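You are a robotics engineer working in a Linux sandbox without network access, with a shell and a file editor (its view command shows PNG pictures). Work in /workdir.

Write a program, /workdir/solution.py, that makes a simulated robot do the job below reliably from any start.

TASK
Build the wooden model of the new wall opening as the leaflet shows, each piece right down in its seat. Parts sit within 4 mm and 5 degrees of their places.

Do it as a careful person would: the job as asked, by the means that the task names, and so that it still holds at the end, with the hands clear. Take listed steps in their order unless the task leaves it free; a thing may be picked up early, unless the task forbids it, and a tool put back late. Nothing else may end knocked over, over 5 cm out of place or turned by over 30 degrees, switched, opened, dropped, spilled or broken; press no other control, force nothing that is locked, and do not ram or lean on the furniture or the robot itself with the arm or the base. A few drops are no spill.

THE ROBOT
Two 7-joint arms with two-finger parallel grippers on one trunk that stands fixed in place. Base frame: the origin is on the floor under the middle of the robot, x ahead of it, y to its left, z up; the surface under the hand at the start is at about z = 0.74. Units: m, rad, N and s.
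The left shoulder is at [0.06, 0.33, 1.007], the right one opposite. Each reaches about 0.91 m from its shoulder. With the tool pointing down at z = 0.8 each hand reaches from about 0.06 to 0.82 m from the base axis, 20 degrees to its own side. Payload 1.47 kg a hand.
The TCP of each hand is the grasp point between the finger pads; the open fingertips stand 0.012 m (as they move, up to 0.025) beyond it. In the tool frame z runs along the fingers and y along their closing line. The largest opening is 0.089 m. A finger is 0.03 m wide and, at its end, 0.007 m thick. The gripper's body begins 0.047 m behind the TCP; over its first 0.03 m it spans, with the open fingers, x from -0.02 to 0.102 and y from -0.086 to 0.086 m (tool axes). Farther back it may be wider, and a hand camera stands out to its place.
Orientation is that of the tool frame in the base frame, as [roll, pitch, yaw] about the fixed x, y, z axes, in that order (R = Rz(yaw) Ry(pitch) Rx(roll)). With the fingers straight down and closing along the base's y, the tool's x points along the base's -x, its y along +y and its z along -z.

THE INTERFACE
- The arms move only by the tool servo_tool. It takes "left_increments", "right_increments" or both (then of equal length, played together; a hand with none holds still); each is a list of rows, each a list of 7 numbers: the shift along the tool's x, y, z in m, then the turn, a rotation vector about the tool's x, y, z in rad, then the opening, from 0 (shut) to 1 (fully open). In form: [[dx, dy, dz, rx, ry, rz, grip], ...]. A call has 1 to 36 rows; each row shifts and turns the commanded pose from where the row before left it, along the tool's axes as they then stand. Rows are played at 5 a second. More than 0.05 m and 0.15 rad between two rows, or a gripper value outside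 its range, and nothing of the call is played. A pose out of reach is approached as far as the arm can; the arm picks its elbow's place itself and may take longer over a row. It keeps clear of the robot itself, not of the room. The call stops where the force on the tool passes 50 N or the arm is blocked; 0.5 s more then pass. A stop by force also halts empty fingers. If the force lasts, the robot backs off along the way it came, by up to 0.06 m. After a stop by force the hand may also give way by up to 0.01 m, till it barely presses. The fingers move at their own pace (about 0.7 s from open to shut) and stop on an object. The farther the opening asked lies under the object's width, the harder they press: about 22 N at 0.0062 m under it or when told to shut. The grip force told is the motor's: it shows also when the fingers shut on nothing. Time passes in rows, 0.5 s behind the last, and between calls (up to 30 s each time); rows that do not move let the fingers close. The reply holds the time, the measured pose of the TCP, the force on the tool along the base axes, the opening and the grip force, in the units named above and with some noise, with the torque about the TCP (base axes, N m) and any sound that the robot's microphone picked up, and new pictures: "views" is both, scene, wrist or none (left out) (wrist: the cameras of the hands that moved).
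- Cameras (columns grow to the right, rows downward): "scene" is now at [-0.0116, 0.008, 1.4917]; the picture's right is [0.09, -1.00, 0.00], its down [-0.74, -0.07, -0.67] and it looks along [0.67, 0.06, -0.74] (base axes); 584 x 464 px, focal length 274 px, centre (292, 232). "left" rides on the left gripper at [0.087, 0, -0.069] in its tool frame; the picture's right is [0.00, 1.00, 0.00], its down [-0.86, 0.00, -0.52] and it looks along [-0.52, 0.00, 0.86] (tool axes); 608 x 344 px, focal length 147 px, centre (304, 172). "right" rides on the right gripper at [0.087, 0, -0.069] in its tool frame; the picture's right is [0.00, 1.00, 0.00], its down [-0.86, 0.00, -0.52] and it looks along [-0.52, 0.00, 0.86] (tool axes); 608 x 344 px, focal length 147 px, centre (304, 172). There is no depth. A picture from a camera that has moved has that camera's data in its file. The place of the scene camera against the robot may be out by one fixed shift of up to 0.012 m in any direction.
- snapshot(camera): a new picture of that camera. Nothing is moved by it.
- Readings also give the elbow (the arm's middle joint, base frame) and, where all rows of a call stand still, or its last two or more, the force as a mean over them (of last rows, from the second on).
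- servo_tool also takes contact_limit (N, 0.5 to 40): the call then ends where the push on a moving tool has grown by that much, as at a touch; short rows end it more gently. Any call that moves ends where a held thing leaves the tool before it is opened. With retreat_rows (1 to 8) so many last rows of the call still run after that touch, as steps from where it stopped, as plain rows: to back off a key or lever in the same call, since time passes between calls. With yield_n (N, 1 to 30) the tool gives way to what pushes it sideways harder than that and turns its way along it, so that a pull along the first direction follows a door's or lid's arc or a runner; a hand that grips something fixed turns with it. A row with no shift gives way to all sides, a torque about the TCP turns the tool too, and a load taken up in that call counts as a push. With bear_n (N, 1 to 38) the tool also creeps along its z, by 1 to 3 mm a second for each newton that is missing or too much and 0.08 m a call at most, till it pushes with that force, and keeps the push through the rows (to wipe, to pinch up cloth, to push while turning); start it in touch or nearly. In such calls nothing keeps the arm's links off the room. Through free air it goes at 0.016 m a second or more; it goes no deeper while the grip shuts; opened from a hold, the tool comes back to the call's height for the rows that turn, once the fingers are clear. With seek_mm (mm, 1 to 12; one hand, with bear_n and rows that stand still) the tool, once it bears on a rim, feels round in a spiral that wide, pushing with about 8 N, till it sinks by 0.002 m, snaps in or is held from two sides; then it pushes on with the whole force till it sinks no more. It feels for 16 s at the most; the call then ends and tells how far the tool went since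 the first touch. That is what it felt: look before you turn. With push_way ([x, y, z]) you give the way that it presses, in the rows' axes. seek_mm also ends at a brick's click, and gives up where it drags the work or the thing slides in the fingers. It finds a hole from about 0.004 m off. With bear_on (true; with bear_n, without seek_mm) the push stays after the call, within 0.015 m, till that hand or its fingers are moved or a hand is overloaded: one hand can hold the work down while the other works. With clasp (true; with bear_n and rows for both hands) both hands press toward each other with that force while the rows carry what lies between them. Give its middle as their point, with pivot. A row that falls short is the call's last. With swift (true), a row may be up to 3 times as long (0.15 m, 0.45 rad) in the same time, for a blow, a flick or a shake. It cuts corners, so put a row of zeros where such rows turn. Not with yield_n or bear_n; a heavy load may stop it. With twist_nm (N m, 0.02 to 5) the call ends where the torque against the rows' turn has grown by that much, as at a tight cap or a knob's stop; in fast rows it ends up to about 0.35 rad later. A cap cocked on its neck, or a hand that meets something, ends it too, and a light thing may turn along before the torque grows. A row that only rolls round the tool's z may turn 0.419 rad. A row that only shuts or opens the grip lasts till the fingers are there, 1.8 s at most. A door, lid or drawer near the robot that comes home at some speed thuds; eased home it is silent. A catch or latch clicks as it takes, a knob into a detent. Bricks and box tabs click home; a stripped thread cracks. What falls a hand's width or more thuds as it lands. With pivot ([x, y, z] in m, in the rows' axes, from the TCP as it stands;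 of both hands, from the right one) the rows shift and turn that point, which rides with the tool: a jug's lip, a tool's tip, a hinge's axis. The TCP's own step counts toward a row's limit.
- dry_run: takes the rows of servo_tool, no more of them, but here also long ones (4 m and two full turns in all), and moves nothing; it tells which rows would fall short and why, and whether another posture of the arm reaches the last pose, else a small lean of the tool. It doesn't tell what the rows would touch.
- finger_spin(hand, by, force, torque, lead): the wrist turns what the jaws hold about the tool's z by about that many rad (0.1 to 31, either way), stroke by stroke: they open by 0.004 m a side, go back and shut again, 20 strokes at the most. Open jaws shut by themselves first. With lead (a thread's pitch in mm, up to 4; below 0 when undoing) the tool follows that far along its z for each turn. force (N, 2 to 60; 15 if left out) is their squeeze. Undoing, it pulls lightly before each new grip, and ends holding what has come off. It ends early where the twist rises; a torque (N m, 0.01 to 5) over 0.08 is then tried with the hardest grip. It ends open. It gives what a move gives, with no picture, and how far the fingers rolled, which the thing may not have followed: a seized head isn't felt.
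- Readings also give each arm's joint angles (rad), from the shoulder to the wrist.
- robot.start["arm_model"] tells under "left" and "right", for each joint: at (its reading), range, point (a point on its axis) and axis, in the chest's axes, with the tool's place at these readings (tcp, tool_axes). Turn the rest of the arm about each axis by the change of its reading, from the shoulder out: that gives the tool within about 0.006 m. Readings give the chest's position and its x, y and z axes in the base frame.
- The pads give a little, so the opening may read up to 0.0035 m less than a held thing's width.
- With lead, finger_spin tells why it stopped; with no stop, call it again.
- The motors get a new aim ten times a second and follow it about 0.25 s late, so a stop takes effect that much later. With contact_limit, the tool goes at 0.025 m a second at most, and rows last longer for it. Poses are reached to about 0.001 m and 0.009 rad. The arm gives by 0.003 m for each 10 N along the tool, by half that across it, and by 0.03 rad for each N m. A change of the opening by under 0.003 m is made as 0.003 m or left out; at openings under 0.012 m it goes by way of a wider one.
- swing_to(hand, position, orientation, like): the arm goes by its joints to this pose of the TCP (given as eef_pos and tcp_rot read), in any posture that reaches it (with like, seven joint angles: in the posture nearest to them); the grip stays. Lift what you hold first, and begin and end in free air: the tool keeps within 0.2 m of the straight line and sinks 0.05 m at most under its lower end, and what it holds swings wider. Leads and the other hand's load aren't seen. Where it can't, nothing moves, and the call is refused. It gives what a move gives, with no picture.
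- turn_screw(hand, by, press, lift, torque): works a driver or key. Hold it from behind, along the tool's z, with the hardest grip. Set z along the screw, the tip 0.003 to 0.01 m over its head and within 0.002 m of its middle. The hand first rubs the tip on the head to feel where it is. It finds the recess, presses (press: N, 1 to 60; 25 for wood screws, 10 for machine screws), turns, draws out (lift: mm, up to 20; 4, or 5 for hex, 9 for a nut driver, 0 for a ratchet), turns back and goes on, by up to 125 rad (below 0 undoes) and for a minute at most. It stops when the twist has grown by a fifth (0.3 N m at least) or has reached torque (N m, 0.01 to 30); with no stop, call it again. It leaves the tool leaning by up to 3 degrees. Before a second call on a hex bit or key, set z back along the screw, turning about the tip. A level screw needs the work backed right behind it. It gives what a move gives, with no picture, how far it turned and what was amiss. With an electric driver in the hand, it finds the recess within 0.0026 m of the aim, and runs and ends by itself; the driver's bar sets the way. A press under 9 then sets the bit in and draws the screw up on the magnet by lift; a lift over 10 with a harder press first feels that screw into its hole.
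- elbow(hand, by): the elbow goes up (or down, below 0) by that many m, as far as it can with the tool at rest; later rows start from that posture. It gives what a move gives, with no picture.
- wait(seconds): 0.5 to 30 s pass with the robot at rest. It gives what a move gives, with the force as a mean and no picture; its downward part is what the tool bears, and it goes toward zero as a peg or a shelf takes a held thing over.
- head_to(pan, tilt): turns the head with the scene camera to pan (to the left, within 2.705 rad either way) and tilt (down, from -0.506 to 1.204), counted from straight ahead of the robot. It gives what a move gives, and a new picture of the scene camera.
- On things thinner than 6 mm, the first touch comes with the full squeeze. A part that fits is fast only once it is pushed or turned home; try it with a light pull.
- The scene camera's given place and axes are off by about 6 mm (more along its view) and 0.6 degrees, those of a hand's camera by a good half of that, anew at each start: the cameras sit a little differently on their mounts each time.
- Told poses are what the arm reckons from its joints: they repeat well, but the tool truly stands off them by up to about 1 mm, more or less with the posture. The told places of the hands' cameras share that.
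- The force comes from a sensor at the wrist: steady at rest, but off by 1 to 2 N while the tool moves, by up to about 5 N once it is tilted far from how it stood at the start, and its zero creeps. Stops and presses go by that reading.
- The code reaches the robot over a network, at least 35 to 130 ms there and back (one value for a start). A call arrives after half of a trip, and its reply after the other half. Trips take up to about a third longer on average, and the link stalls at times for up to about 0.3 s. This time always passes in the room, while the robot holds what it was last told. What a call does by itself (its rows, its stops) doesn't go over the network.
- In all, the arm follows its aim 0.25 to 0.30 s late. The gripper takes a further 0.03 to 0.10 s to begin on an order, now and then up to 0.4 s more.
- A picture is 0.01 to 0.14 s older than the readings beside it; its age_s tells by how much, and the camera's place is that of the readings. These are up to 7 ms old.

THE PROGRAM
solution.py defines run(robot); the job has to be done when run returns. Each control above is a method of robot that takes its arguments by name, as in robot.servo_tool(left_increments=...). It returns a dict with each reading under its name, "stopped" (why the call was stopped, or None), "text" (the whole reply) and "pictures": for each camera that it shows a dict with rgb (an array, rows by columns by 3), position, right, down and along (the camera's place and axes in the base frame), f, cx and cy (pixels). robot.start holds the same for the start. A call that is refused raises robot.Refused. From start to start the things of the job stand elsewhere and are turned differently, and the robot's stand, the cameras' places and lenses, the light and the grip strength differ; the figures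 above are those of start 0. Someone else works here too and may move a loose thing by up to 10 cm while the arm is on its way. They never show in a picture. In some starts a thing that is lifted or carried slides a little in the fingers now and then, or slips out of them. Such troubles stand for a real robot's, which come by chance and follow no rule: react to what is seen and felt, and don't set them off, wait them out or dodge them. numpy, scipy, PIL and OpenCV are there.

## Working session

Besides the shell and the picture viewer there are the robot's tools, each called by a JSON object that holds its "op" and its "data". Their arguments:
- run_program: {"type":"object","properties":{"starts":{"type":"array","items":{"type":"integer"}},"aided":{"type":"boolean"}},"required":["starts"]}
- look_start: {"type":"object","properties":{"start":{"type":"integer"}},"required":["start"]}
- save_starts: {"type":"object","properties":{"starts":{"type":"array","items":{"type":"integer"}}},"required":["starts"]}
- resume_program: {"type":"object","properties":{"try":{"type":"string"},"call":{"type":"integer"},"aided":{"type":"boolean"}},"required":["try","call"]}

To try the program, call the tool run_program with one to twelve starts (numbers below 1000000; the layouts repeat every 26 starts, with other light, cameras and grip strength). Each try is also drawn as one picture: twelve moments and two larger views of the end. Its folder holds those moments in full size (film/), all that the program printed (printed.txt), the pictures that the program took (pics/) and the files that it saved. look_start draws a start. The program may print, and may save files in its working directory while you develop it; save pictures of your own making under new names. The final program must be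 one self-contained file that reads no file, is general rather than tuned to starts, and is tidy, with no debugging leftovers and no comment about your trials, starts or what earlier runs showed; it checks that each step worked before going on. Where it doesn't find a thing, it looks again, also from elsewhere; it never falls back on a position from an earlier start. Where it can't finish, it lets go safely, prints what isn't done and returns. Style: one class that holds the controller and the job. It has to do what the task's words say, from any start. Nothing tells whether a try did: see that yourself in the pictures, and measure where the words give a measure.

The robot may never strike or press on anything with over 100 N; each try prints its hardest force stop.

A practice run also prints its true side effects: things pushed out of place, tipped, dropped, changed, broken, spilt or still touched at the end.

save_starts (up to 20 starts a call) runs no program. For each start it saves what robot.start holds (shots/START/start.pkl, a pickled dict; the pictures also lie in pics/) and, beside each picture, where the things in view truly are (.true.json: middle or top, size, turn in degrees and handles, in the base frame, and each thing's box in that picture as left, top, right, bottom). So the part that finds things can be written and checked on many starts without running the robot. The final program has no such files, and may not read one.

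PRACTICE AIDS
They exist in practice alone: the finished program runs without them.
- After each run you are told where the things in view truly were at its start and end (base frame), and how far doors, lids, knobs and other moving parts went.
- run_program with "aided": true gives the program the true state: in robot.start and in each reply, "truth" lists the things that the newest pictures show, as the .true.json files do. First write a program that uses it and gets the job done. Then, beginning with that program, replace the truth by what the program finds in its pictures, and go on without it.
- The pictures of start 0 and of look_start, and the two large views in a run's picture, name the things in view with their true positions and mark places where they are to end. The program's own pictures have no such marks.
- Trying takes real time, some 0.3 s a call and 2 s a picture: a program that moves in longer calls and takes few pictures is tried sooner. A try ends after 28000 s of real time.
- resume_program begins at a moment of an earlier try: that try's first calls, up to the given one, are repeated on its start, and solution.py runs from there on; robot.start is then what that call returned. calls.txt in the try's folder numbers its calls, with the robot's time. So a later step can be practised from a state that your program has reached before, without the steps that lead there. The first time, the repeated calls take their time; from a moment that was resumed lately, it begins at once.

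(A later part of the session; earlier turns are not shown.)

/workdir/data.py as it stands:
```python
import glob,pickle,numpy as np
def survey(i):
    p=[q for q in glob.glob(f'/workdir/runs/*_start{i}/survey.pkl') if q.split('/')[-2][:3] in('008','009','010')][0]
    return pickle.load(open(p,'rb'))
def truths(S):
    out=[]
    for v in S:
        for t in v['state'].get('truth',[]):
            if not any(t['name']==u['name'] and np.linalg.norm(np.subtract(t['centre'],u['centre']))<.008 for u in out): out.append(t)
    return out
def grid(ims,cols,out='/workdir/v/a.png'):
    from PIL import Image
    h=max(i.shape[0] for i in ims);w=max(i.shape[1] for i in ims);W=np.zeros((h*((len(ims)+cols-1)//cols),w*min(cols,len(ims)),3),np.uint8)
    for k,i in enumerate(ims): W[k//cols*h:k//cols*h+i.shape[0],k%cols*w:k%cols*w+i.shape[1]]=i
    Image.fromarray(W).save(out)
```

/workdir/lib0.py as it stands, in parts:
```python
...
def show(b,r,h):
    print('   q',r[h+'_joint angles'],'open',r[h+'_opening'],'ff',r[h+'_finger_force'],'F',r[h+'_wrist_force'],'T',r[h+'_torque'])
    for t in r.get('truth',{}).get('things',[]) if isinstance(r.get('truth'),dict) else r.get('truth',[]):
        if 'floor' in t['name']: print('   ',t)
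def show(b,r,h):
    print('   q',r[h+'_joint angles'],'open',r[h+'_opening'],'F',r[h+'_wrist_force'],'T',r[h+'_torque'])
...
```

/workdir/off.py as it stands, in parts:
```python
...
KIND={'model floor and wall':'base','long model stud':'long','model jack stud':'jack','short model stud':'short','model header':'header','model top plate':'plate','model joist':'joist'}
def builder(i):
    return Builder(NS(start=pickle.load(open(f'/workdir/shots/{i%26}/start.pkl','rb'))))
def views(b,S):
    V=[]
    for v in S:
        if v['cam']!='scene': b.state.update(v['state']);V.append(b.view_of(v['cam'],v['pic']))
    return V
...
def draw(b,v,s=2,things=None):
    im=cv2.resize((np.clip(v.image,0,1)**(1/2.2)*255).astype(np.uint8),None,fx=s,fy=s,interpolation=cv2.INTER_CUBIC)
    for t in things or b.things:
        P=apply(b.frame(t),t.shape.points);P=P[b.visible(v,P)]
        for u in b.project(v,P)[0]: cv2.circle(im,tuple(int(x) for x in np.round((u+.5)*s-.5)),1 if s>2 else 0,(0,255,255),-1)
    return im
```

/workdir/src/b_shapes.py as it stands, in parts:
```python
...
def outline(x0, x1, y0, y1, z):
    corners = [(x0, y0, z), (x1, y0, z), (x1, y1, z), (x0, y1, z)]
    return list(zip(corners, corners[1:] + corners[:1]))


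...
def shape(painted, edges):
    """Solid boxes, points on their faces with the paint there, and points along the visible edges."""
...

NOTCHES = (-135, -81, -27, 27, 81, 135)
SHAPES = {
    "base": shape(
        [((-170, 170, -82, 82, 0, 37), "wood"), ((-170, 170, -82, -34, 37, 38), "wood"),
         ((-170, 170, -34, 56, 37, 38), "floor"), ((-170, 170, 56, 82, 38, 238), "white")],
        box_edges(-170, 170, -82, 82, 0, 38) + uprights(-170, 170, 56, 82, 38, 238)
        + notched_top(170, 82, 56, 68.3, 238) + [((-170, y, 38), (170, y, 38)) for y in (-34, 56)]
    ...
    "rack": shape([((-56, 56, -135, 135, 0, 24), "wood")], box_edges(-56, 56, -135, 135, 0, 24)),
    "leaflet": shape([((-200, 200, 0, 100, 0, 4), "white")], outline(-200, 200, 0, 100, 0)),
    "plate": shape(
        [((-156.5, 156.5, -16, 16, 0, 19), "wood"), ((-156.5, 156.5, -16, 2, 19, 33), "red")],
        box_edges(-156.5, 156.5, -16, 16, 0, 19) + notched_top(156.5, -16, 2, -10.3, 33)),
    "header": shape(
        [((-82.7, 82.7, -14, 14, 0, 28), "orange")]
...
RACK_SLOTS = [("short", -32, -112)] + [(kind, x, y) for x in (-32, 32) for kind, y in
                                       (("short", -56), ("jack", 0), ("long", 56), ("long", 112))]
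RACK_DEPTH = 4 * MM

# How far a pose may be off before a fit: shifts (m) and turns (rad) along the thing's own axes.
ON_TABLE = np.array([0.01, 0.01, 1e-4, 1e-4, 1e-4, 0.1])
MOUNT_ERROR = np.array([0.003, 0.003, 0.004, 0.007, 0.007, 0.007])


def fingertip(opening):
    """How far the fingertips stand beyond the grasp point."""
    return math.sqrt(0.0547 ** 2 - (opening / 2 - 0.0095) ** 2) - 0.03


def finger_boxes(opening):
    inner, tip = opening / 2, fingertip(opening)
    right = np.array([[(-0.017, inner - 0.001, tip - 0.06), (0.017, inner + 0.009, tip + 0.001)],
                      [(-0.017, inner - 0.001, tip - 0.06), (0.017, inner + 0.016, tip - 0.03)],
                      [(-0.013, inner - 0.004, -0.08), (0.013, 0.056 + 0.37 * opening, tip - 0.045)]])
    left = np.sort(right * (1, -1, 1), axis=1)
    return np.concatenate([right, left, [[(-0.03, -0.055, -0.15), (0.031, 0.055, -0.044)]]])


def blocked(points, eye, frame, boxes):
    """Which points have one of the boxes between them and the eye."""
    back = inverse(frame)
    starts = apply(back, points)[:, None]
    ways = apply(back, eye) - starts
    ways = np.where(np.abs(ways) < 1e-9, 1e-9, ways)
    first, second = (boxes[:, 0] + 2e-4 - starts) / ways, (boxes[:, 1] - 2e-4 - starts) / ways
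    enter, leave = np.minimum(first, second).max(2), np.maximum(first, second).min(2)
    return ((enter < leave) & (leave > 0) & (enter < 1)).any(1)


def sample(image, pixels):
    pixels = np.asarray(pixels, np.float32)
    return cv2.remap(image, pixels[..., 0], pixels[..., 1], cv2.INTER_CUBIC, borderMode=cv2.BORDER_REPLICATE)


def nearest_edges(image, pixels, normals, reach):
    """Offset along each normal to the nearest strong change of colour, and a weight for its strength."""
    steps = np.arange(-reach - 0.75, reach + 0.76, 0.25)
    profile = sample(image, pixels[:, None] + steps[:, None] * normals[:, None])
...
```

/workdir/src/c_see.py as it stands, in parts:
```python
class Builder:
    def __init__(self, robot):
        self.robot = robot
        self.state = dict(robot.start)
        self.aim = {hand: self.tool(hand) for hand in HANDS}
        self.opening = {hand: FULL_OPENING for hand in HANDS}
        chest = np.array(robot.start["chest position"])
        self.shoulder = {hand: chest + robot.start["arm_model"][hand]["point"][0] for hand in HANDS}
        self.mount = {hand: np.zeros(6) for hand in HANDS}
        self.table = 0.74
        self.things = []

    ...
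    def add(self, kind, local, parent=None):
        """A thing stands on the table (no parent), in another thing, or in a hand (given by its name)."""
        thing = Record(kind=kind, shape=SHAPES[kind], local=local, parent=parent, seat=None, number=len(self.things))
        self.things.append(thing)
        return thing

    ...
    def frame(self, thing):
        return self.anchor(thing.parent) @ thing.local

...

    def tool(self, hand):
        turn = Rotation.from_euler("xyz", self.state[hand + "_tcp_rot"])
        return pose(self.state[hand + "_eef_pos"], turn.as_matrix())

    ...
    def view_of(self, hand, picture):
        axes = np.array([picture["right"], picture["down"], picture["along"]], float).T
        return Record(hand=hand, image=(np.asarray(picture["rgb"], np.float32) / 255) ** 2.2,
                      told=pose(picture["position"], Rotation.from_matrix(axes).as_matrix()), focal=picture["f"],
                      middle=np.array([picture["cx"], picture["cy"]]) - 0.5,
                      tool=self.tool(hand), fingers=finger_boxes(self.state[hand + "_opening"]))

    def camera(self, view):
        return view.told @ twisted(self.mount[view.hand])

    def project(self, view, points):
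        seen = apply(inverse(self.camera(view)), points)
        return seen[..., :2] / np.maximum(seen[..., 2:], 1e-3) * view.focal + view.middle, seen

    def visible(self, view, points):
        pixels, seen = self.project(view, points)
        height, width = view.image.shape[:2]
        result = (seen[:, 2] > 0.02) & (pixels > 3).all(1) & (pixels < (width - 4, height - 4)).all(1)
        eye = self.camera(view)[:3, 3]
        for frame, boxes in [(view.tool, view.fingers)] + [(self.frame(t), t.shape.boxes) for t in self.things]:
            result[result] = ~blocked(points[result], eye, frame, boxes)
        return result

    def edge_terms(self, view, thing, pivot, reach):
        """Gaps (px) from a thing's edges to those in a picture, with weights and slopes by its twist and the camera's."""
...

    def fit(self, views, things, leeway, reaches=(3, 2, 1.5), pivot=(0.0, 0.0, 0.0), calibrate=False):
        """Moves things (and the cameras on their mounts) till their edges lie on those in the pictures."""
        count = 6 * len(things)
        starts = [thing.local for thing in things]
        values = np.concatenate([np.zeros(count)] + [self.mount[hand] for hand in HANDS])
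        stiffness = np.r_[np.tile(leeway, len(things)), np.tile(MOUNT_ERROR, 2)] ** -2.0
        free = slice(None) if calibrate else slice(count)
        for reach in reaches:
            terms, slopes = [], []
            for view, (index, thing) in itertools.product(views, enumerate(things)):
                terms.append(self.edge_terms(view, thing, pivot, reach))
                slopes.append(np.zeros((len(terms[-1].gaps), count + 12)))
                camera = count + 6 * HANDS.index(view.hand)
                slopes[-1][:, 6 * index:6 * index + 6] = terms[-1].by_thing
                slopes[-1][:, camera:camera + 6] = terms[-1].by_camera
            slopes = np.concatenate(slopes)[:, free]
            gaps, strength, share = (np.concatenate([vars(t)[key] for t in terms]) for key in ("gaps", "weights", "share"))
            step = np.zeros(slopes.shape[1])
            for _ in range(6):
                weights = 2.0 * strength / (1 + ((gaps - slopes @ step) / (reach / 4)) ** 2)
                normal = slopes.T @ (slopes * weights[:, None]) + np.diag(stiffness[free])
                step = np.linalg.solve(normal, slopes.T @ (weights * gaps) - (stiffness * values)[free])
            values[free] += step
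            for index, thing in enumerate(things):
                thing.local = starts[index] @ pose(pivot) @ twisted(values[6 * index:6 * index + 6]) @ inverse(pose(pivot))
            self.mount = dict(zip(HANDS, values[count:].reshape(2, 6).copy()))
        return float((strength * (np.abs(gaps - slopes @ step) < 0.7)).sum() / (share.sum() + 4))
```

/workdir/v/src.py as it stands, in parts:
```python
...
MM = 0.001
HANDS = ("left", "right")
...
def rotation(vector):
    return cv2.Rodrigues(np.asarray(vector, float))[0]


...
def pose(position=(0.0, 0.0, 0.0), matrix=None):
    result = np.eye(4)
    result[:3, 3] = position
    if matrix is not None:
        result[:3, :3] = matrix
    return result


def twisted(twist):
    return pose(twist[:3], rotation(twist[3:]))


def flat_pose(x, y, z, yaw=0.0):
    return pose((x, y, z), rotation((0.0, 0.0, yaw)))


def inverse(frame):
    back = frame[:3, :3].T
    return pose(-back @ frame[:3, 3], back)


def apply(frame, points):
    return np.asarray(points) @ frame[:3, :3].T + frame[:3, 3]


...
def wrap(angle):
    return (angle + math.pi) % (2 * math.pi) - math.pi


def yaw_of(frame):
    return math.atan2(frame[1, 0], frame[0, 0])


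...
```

View /workdir/v/a.png

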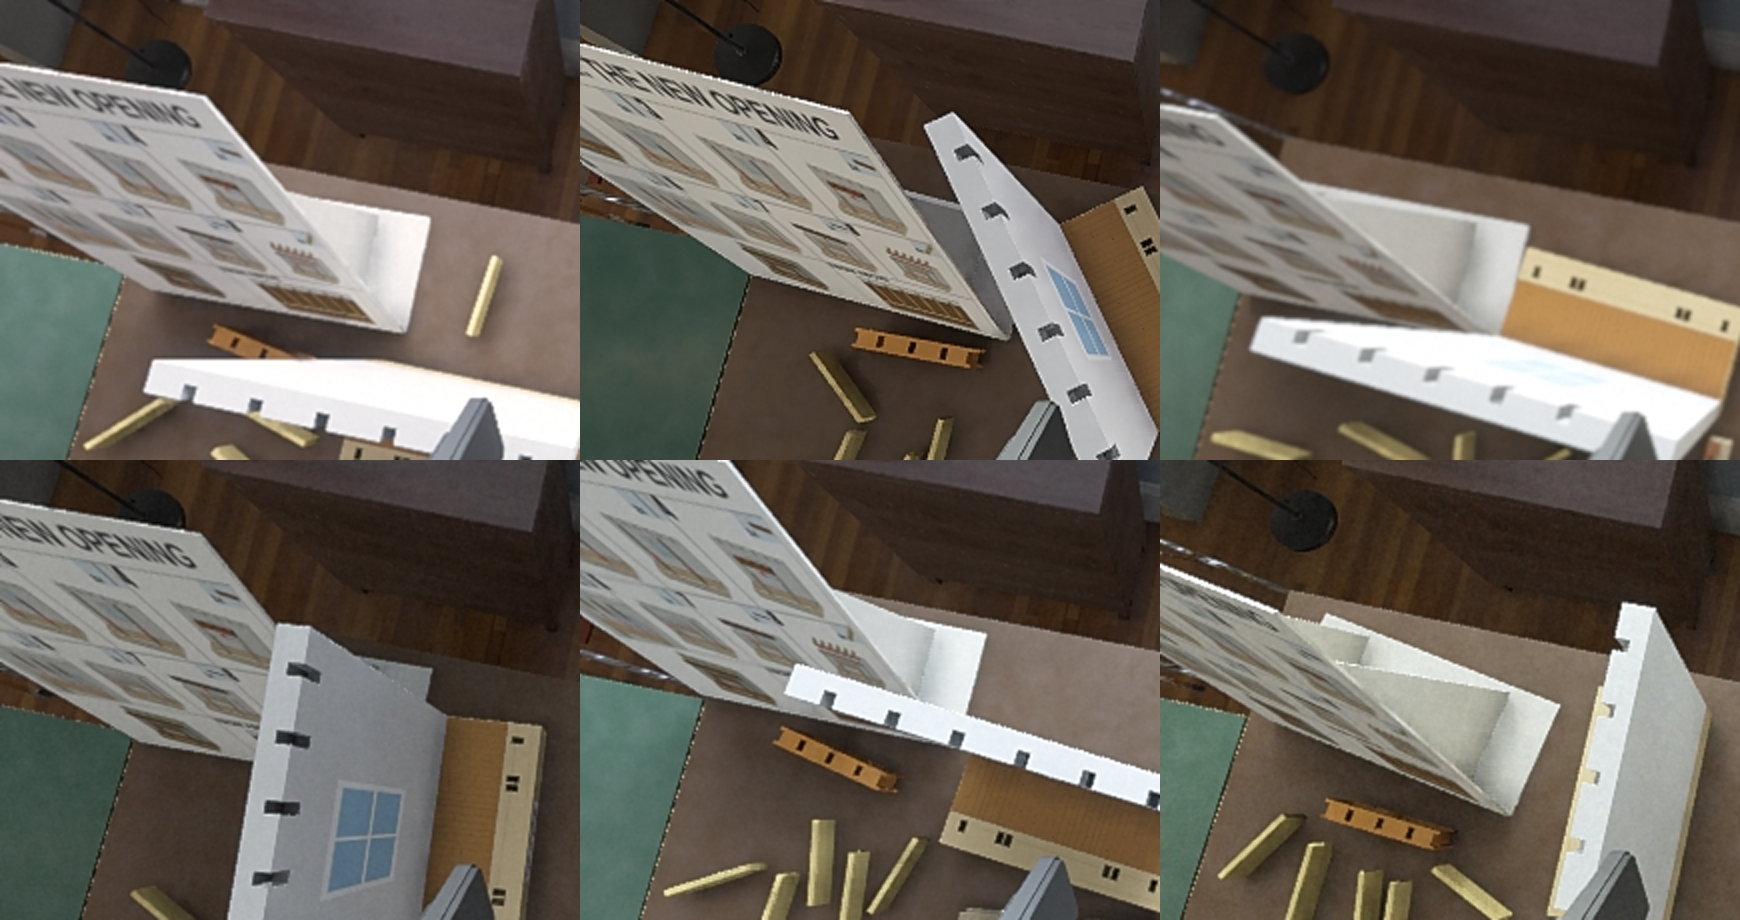

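```bash
cd /workdir && python - <<'E'
import re
p='src/b_shapes.py';s=open(p).read()
s=s.replace('''    "leaflet": shape([((-200, 200, 0, 100, 0, 4), "white")], outline(-200, 200, 0, 100, 0)),
''','''    "leaflet": shape(
        [((-LW, LW, 1, LD, 0, 3), "white")],
        outline(-LW, LW, 0, LD, 3) + [((-LW, LY, LZ), (LW, LY, LZ))] + [((x, 0, 3), (x, LY, LZ)) for x in (-LW, LW)]),
    "board": shape([((-LW, LW, 1, 6, 0, math.hypot(LY,LZ-3)), "white")], outline(-LW, LW, 0, 0, 0)[:1]),
''').replace('NOTCHES = (','LW, LD, LY, LZ = 213, 187, 150, 268\nNOTCHES = (')
s=s.replace('''RACK_DEPTH = 4 * MM
''','''RACK_DEPTH = 4 * MM
BOARD = pose((0, 0, 3 * MM), rotation((-math.atan2(LY, LZ - 3), 0, 0)))

# Paints against the table's colour: log(red / green), log(blue / green), their spreads, least log brightness.
PAINTS = {
    "table": (0.0, 0.0, 0.07, 0.09, -2.0),
    "white": (-0.38, 0.34, 0.11, 0.12, 0.5),
    "wood": (-0.21, -0.1, 0.09, 0.17, 0.45),
    "yellow": (-0.17, -0.42, 0.09, 0.19, 0.3),
    "floor": (0.28, -0.72, 0.11, 0.19, -0.8),
    "orange": (0.38, -0.87, 0.16, 0.28, -1.0),
    "red": (0.36, -0.26, 0.15, 0.14, -0.5),
}


def bar(paint, height, half_x, half_y, gap):
    """Pattern of a painted rectangle with bare table around it."""
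    x, y = half_x + gap, half_y + gap
    share = half_y / (half_x + half_y)
    return [(paint, height, [((-half_x, half_x, -half_y, half_y), 1.0),
                             ((x, x + 9, -half_y, half_y), -0.15 - 0.2 * share), ((-x - 9, -x, -half_y, half_y), -0.15 - 0.2 * share),
                             ((-half_x, half_x, y, y + 9), -0.35 + 0.2 * share), ((-half_x, half_x, -y - 9, -y), -0.35 + 0.2 * share)])]


# What a thing looks like from above: layers of (paint, height, rectangles with their weights).
PATTERNS = {
    "base": [("white", 238, [((-170, 170, 56, 82), 0.5), ((-170, 170, 26, 46), -0.15), ((-170, 170, 92, 112), -0.15),
                             ((176, 200, 56, 82), -0.1), ((-200, -176, 56, 82), -0.1)]),
             ("floor", 38, [((-170, 170, -34, 30), 0.5)]), ("wood", 38, [((-170, 170, -82, -34), 0.4)])],
    "rack": bar("wood", 18, 56, 135, 8),
    "leaflet": [("white", 3, [((-LW, LW, 2, 14), 0.5), ((-LW, LW, -14, -2), -0.5)]),
                ("white", LZ, [((-LW, LW, LY - 14, LY - 2), 0.3), ((-LW, LW, LY + 4, LY + 16), -0.3)]),
                ("white", LZ / 2, [((s * (LW - 7) - 6, s * (LW - 7) + 6, LY / 2 - 20, LY / 2 + 20), 0.2) for s in (-1, 1)]
                 + [((s * (LW + 9) - 6, s * (LW + 9) + 6, LY / 2 - 20, LY / 2 + 20), -0.2) for s in (-1, 1)])],
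    "plate": [(paint, height, [((x0, x1, y0 - 7, y1 - 7), weight) for (x0, x1, y0, y1), weight in parts])
              for paint, height, parts in bar("red", 28, 156, 9, 8)] + [("wood", 15, [((-156, 156, 4, 16), 0.3)])],
    "header": bar("orange", 18, 88, 14, 9),
    "joist": bar("yellow", 13, 5, 64, 9),
}
''')
s=s.replace('''def sample(image''','''def paint_chance(tone, paint):
    """For each pixel, how likely it shows that paint rather than the table or something else."""
    def likeness(name):
        red, blue, red_spread, blue_spread, dimmest = PAINTS[name]
        miss = ((tone[..., 0] - tone[..., 1] - red) / red_spread) ** 2 + ((tone[..., 2] - tone[..., 1] - blue) / blue_spread) ** 2
        return np.exp(-miss / 2) * np.clip((tone[..., 1] - dimmest) / 0.5 + 0.5, 0, 1)

    own = likeness(paint)
    rival = 0.0 if paint == "table" else likeness("table") * np.clip((1.2 - tone[..., 1]) / 0.6, 0, 1)
    return (own / (own + rival + 0.04)).astype(np.float32)


def stencil(parts, yaw, pitch):
    """A pattern's rectangles, turned by yaw, on a grid with that pitch."""
    size = math.ceil(max(math.hypot(max(-x0, x1), max(-y0, y1)) for (x0, x1, y0, y1), _ in parts) * MM / pitch) + 1
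    down, across = np.mgrid[-size:size + 1, -size:size + 1] * pitch / MM
    x, y = across * math.cos(yaw) + down * math.sin(yaw), down * math.cos(yaw) - across * math.sin(yaw)
    result = np.zeros(x.shape, np.float32)
    for (x0, x1, y0, y1), weight in parts:
        inside = np.minimum(np.minimum(x - x0, x1 - x), np.minimum(y - y0, y1 - y))
        cover = np.clip(inside * MM / pitch + 0.5, 0, 1)
        result += weight * cover / cover.sum()
    return result


def sample(image''')
s=s.replace('''MOUNT_ERROR = np.array([0.003, 0.003, 0.004, 0.007, 0.007, 0.007])
''','''MOUNT_ERROR = np.array([0.003, 0.003, 0.004, 0.007, 0.007, 0.007])
POSTURE_ERROR = np.array([0.0005, 0.0005, 0.0005, 0.001, 0.001, 0.001])
BENCH = (0.16, 0.99, -0.66, 0.64)
''')
open(p,'w').write(s)

p='src/c_see.py';s=open(p).read()
s=s.replace('''        self.table = 0.74
''','''        self.table_tone = {}
        self.table = 0.74
''')
s=s.replace('''tool=self.tool(hand), fingers=finger_boxes(self.state[hand + "_opening"]))''','''error=np.zeros(6), chances={}, tool=self.tool(hand), fingers=finger_boxes(self.state[hand + "_opening"]))''')
s=s.replace("twisted(self.mount[view.hand])","twisted(self.mount[view.hand] + view.error)")
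s=s.replace("def visible(self, view, points):","def visible(self, view, points, ignore=()):")
s=s.replace("for frame, boxes in [(view.tool, view.fingers)] + [(self.frame(t), t.shape.boxes) for t in self.things]:","solids = [(self.frame(thing), thing.shape.boxes) for thing in self.things if not self.belongs(thing, ignore)]\n        for frame, boxes in [(view.tool, view.fingers)] + solids:")
s=s.replace('''    def tool(self, hand):''','''    def belongs(self, thing, group):
        """Whether a thing is one of the group or stands in one of them."""
        return any(thing is other for other in group) or (isinstance(thing.parent, Record) and self.belongs(thing.parent, group))

    def forget(self, thing):
        self.things = [other for other in self.things if not self.belongs(other, [thing])]

    def tool(self, hand):''')
i=s.index("    def fit(self")
s=s[:i]+'''    def fit(self, views, things, leeway, reaches=(3, 2, 1.5), pivot=(0.0, 0.0, 0.0), calibrate=False):
        """Moves things (and the cameras) till their edges lie on those in the pictures; gives the share that does."""
        count = len(things)
        starts = [thing.local for thing in things]
        values = np.array([np.zeros(6)] * count + [self.mount[hand] for hand in HANDS] + [view.error for view in views])
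        stiffness = np.ravel([leeway] * count + [MOUNT_ERROR] * 2 + [POSTURE_ERROR] * len(views)) ** -2.0
        free = slice(None) if calibrate else slice(6 * count)
        for reach in reaches:
            terms, slopes = [], []
            for (shot, view), (index, thing) in itertools.product(enumerate(views), enumerate(things)):
                terms.append(self.edge_terms(view, thing, pivot, reach))
                slope = np.zeros((len(terms[-1].gaps), len(values), 6))
                slope[:, index] = terms[-1].by_thing
                slope[:, count + HANDS.index(view.hand)] = slope[:, count + 2 + shot] = terms[-1].by_camera
                slopes.append(slope.reshape(len(slope), values.size)[:, free])
            slopes = np.concatenate(slopes)
            gaps, strength, share = (np.concatenate([vars(t)[key] for t in terms]) for key in ("gaps", "weights", "share"))
            step = np.zeros(slopes.shape[1])
            for _ in range(6):
                weights = 2.0 * strength / (1 + ((gaps - slopes @ step) / (reach / 4)) ** 2)
                normal = slopes.T @ (slopes * weights[:, None]) + np.diag(stiffness[free])
                step = np.linalg.solve(normal, slopes.T @ (weights * gaps) - (stiffness * values.ravel())[free])
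            values.ravel()[free] += step
            for thing, start, twist in zip(things, starts, values):
                thing.local = start @ pose(pivot) @ twisted(twist) @ inverse(pose(pivot))
            self.mount = dict(zip(HANDS, values[count:]))
            for view, error in zip(views, values[count + 2:]):
                view.error = error
        return float((strength * (np.abs(gaps - slopes @ step) < 0.7)).sum() / (share.sum() + 4))

    def learn_table_tone(self, views):
        ground = np.array(list(itertools.product(np.arange(0.22, 0.75, 0.01), np.arange(-0.3, 0.45, 0.01), [self.table])))
        for hand in {view.hand for view in views}:
            colours = [sample(view.image, self.project(view, ground[self.visible(view, ground)])[0][None])[0]
                       for view in views if view.hand == hand]
            self.table_tone[hand] = np.log(np.median(np.concatenate(colours), axis=0) + 0.003)

    def chance(self, view, paint):
        if paint not in view.chances:
            view.chances[paint] = paint_chance(np.log(view.image + 0.003) - self.table_tone[view.hand], paint)
        return view.chances[paint]

    def paint_match(self, views, thing):
        """How much of a thing shows its paint, and how many of its spots are in sight."""
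        spots = apply(self.frame(thing), thing.shape.spots)
        found = []
        for view in views:
            keep = self.visible(view, spots)
            for paint in set(thing.shape.paints[keep]):
                pixels = self.project(view, spots[keep & (thing.shape.paints == paint)])[0]
                found += list(sample(self.chance(view, paint), pixels[None])[0])
        return sum(found) / (len(found) + 2), len(found)

    def plan_view(self, views, paint, height, xs, ys, ignore=()):
        """Map of a paint as if it all lay at that height, with known things and the fingers left out."""
        points = np.stack([*np.meshgrid(xs, ys), np.full((len(ys), len(xs)), self.table + height)], axis=-1)
        coarse = cv2.resize(points, (len(xs) // 3, len(ys) // 3))
        total, weights = np.zeros(points.shape[:2]), np.full(points.shape[:2], 1e-3)
        for view in views:
            eye = self.camera(view)[:3, 3]
            if eye[2] > self.table + height + 0.03:
                behind = eye + (coarse - eye) * (eye[2] - self.table) / (eye[2] - self.table - height)
                free = self.visible(view, behind.reshape(-1, 3), ignore).reshape(coarse.shape[:2])
                pixels, seen = self.project(view, points)
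                weight = (cv2.resize(free.astype(np.float32), (len(xs), len(ys))) > 0.8) / (seen ** 2).sum(-1) ** 2
                total += weight * sample(self.chance(view, paint), pixels.clip(-9, 9999))
                weights += weight
        return (total / weights).astype(np.float32)

    def candidates(self, views, pattern, area, count, ignore=()):
        """The poses on the table within the area that match a pattern best, as (score, pose)."""
        size = max(np.abs(rectangle).max() for _, _, parts in pattern for rectangle, _ in parts) * MM
        pitch = float(np.clip(size / 40, 0.003, 0.005))
        xs, ys = np.arange(area[0] - size, area[1] + size, pitch), np.arange(area[2] - size, area[3] + size, pitch)
        maps = [self.plan_view(views, paint, height * MM, xs, ys, ignore) for paint, height, _ in pattern]
        best, yaws = np.full(maps[0].shape, -1.0), np.zeros(maps[0].shape)
        for yaw in np.radians(np.arange(0, 180 if len(pattern) == 1 else 360, 3)):
            score = sum(cv2.filter2D(plan, -1, stencil(layer[2], yaw, pitch), borderType=cv2.BORDER_CONSTANT)
                        for plan, layer in zip(maps, pattern))
            yaws[score > best] = yaw
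            best = np.maximum(best, score)
        best[:, (xs < area[0]) | (xs > area[1])] = best[(ys < area[2]) | (ys > area[3])] = -1.0
        result = []
        for _ in range(count):
            row, column = np.unravel_index(best.argmax(), best.shape)
            result.append((float(best[row, column]), flat_pose(xs[column], ys[row], 0.0, yaws[row, column])))
            cv2.circle(best, (int(column), int(row)), round(0.025 / pitch), -1.0, -1)
        return [entry for entry in result if entry[0] > 0.2]

    def furnish(self, kind, local):
        thing = self.add(kind, local)
        if kind == "leaflet":
            self.add("board", BOARD, thing)
        if kind == "rack":
            for stud, x, y in RACK_SLOTS:
                self.add(stud, pose((x * MM, y * MM, RACK_DEPTH)), thing)
        return thing

    def settle(self, views, thing, reaches=(4, 3, 2, 1.5)):
        """Fits a thing that stands on the table, and tells how well the pictures bear it out (0 to 1)."""
        support = self.fit(views, [thing], ON_TABLE, reaches)
        if thing.kind == "leaflet":
            return support
        studs = [other for other in self.things if other.parent is thing and other.kind == "long" and thing.kind == "rack"]
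        return math.sqrt(support * np.mean([self.paint_match(views, part)[0] for part in [thing] + studs]))

    def discover(self, views, kind, wanted=1, area=BENCH):
        """Adds up to so many things of a kind that the pictures show."""
        rated = []
        for score, local in self.candidates(views, PATTERNS[kind], area, wanted + 3):
            for flip in (0.0, math.pi) if kind in ("rack", "plate") else (0.0,):
                thing = self.furnish(kind, local @ flat_pose(0, -0.014 * (kind == "plate") * (flip > 0), 0, flip))
                rated.append((self.settle(views, thing), thing.local, score))
                self.forget(thing)
        self.rated = sorted(rated, key=lambda entry: -entry[0])
        found = []
        for quality, local, _ in self.rated:
            if quality > 0.5 and len(found) < wanted and not any(self.overlap(kind, local, other) for other in found):
                found.append(self.furnish(kind, local))
        return found

    def overlap(self, kind, local, other):
        middles = apply(inverse(other.local) @ local, SHAPES[kind].spots)
        return np.mean(((middles > other.shape.low - 0.003) & (middles < other.shape.high + 0.003)).all(1)) > 0.2

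'''
open(p,'w').write(s)
E
cat > t3.py <<'E'
from off import *
ims=[]
for i in map(int,sys.argv[1:]):
    b=builder(i);S=survey(i);V=views(b,S);T=truths(S);t0=time.time();b.learn_table_tone(V);o=f'{i}'
    for k,n in(('base',1),('rack',1),('leaflet',1),('plate',1),('header',1),('joist',6)):
        F=b.discover(V,k,n);R=b.rated
        o+=f' | {k[0]}{len(F)} '+' '.join('%.2f/%.2f'%(r[0],r[2]) for r in R[max(0,n-1):n+1])
        if k in('base','rack'): b.fit(V,[t for t in b.things if t.parent is None],ON_TABLE,(4,3,2),calibrate=True)
    for t in T:
        if t['name'] in KIND:
            e=min((np.linalg.norm(b.frame(u)[:2,3]-t['centre'][:2]),u.number,u) for u in b.things if u.kind==KIND[t['name']]) if any(u.kind==KIND[t['name']] for u in b.things) else (9,0,None)
            a=abs(wrap((yaw_of(b.frame(e[2]))-math.radians(t['yaw']))*(1 if e[2].kind in('base','plate') else 2))) if e[2] else 0
            if e[0]>.007 or a>.1: o+=' BAD %s %.3f %.2f'%(KIND[t['name']],e[0],a)
    L=[t for t in b.things if t.kind=='leaflet']
    print(o,'%.0fs'%(time.time()-t0),L and (L[0].local[:2,3],round(math.degrees(yaw_of(L[0].local)))),flush=True);ims.append(draw(b,V[1],1))
grid(ims[:6],3)
E
export OMP_NUM_THREADS=1; python t3.py 0 3 4 10 15 19
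```

```text
0 | b1 0.66/0.91 0.45/0.74 | r1 0.85/0.60 0.64/0.60 | l1 0.79/0.71 0.51/0.58 | p1 0.71/1.01 0.54/0.82 | h1 0.82/0.81 0.62/0.58 | j5 0.72/0.62 0.72/0.63 BAD joist 0.373 2.76 7s (array([0.76, 0.35]), -88)
3 | b1 0.65/0.73 0.50/0.65 | r1 0.85/0.58 0.60/0.58 | l1 0.72/0.77 0.47/0.58 | p1 0.67/0.96 0.55/0.80 | h1 0.77/0.69 0.60/0.41 | j6 0.66/0.81 0.60/0.57 BAD joist 0.007 0.02 7s (array([0.75, 0.29]), -91)
4 | b1 0.81/0.80 0.53/0.66 | r1 0.87/0.68 0.63/0.68 | l1 0.83/0.85 0.54/0.70 | p1 0.78/0.92 0.58/0.77 | h1 0.88/0.79 0.62/0.48 | j6 0.77/0.65 0.70/0.85 7s (array([0.78, 0.3 ]), -93)
10 | b1 0.68/0.95 0.45/0.83 | r1 0.85/0.64 0.66/0.64 | l1 0.78/0.56 0.70/0.66 | p1 0.76/0.99 0.59/0.82 | h1 0.86/0.80 0.61/0.56 | j6 0.79/0.86 0.72/0.64 6s (array([0.74, 0.44]), -90)
15 | b1 0.54/0.80 0.44/0.65 | r1 0.76/0.74 0.56/0.74 | l1 0.84/0.81 0.54/0.61 | p1 0.85/1.05 0.69/0.86 | h1 0.88/0.77 0.62/0.52 | j6 0.72/0.81 0.65/0.62 7s (array([0.77, 0.33]), -88)
19 | b1 0.77/1.10 0.49/0.89 | r1 0.88/0.65 0.62/0.65 | l1 0.60/0.70 0.50/0.54 | p1 0.75/0.96 0.57/0.67 | h1 0.88/0.78 0.60/0.57 | j6 0.77/0.81 0.71/0.64 7s (array([0.83, 0.4 ]), -91)
```

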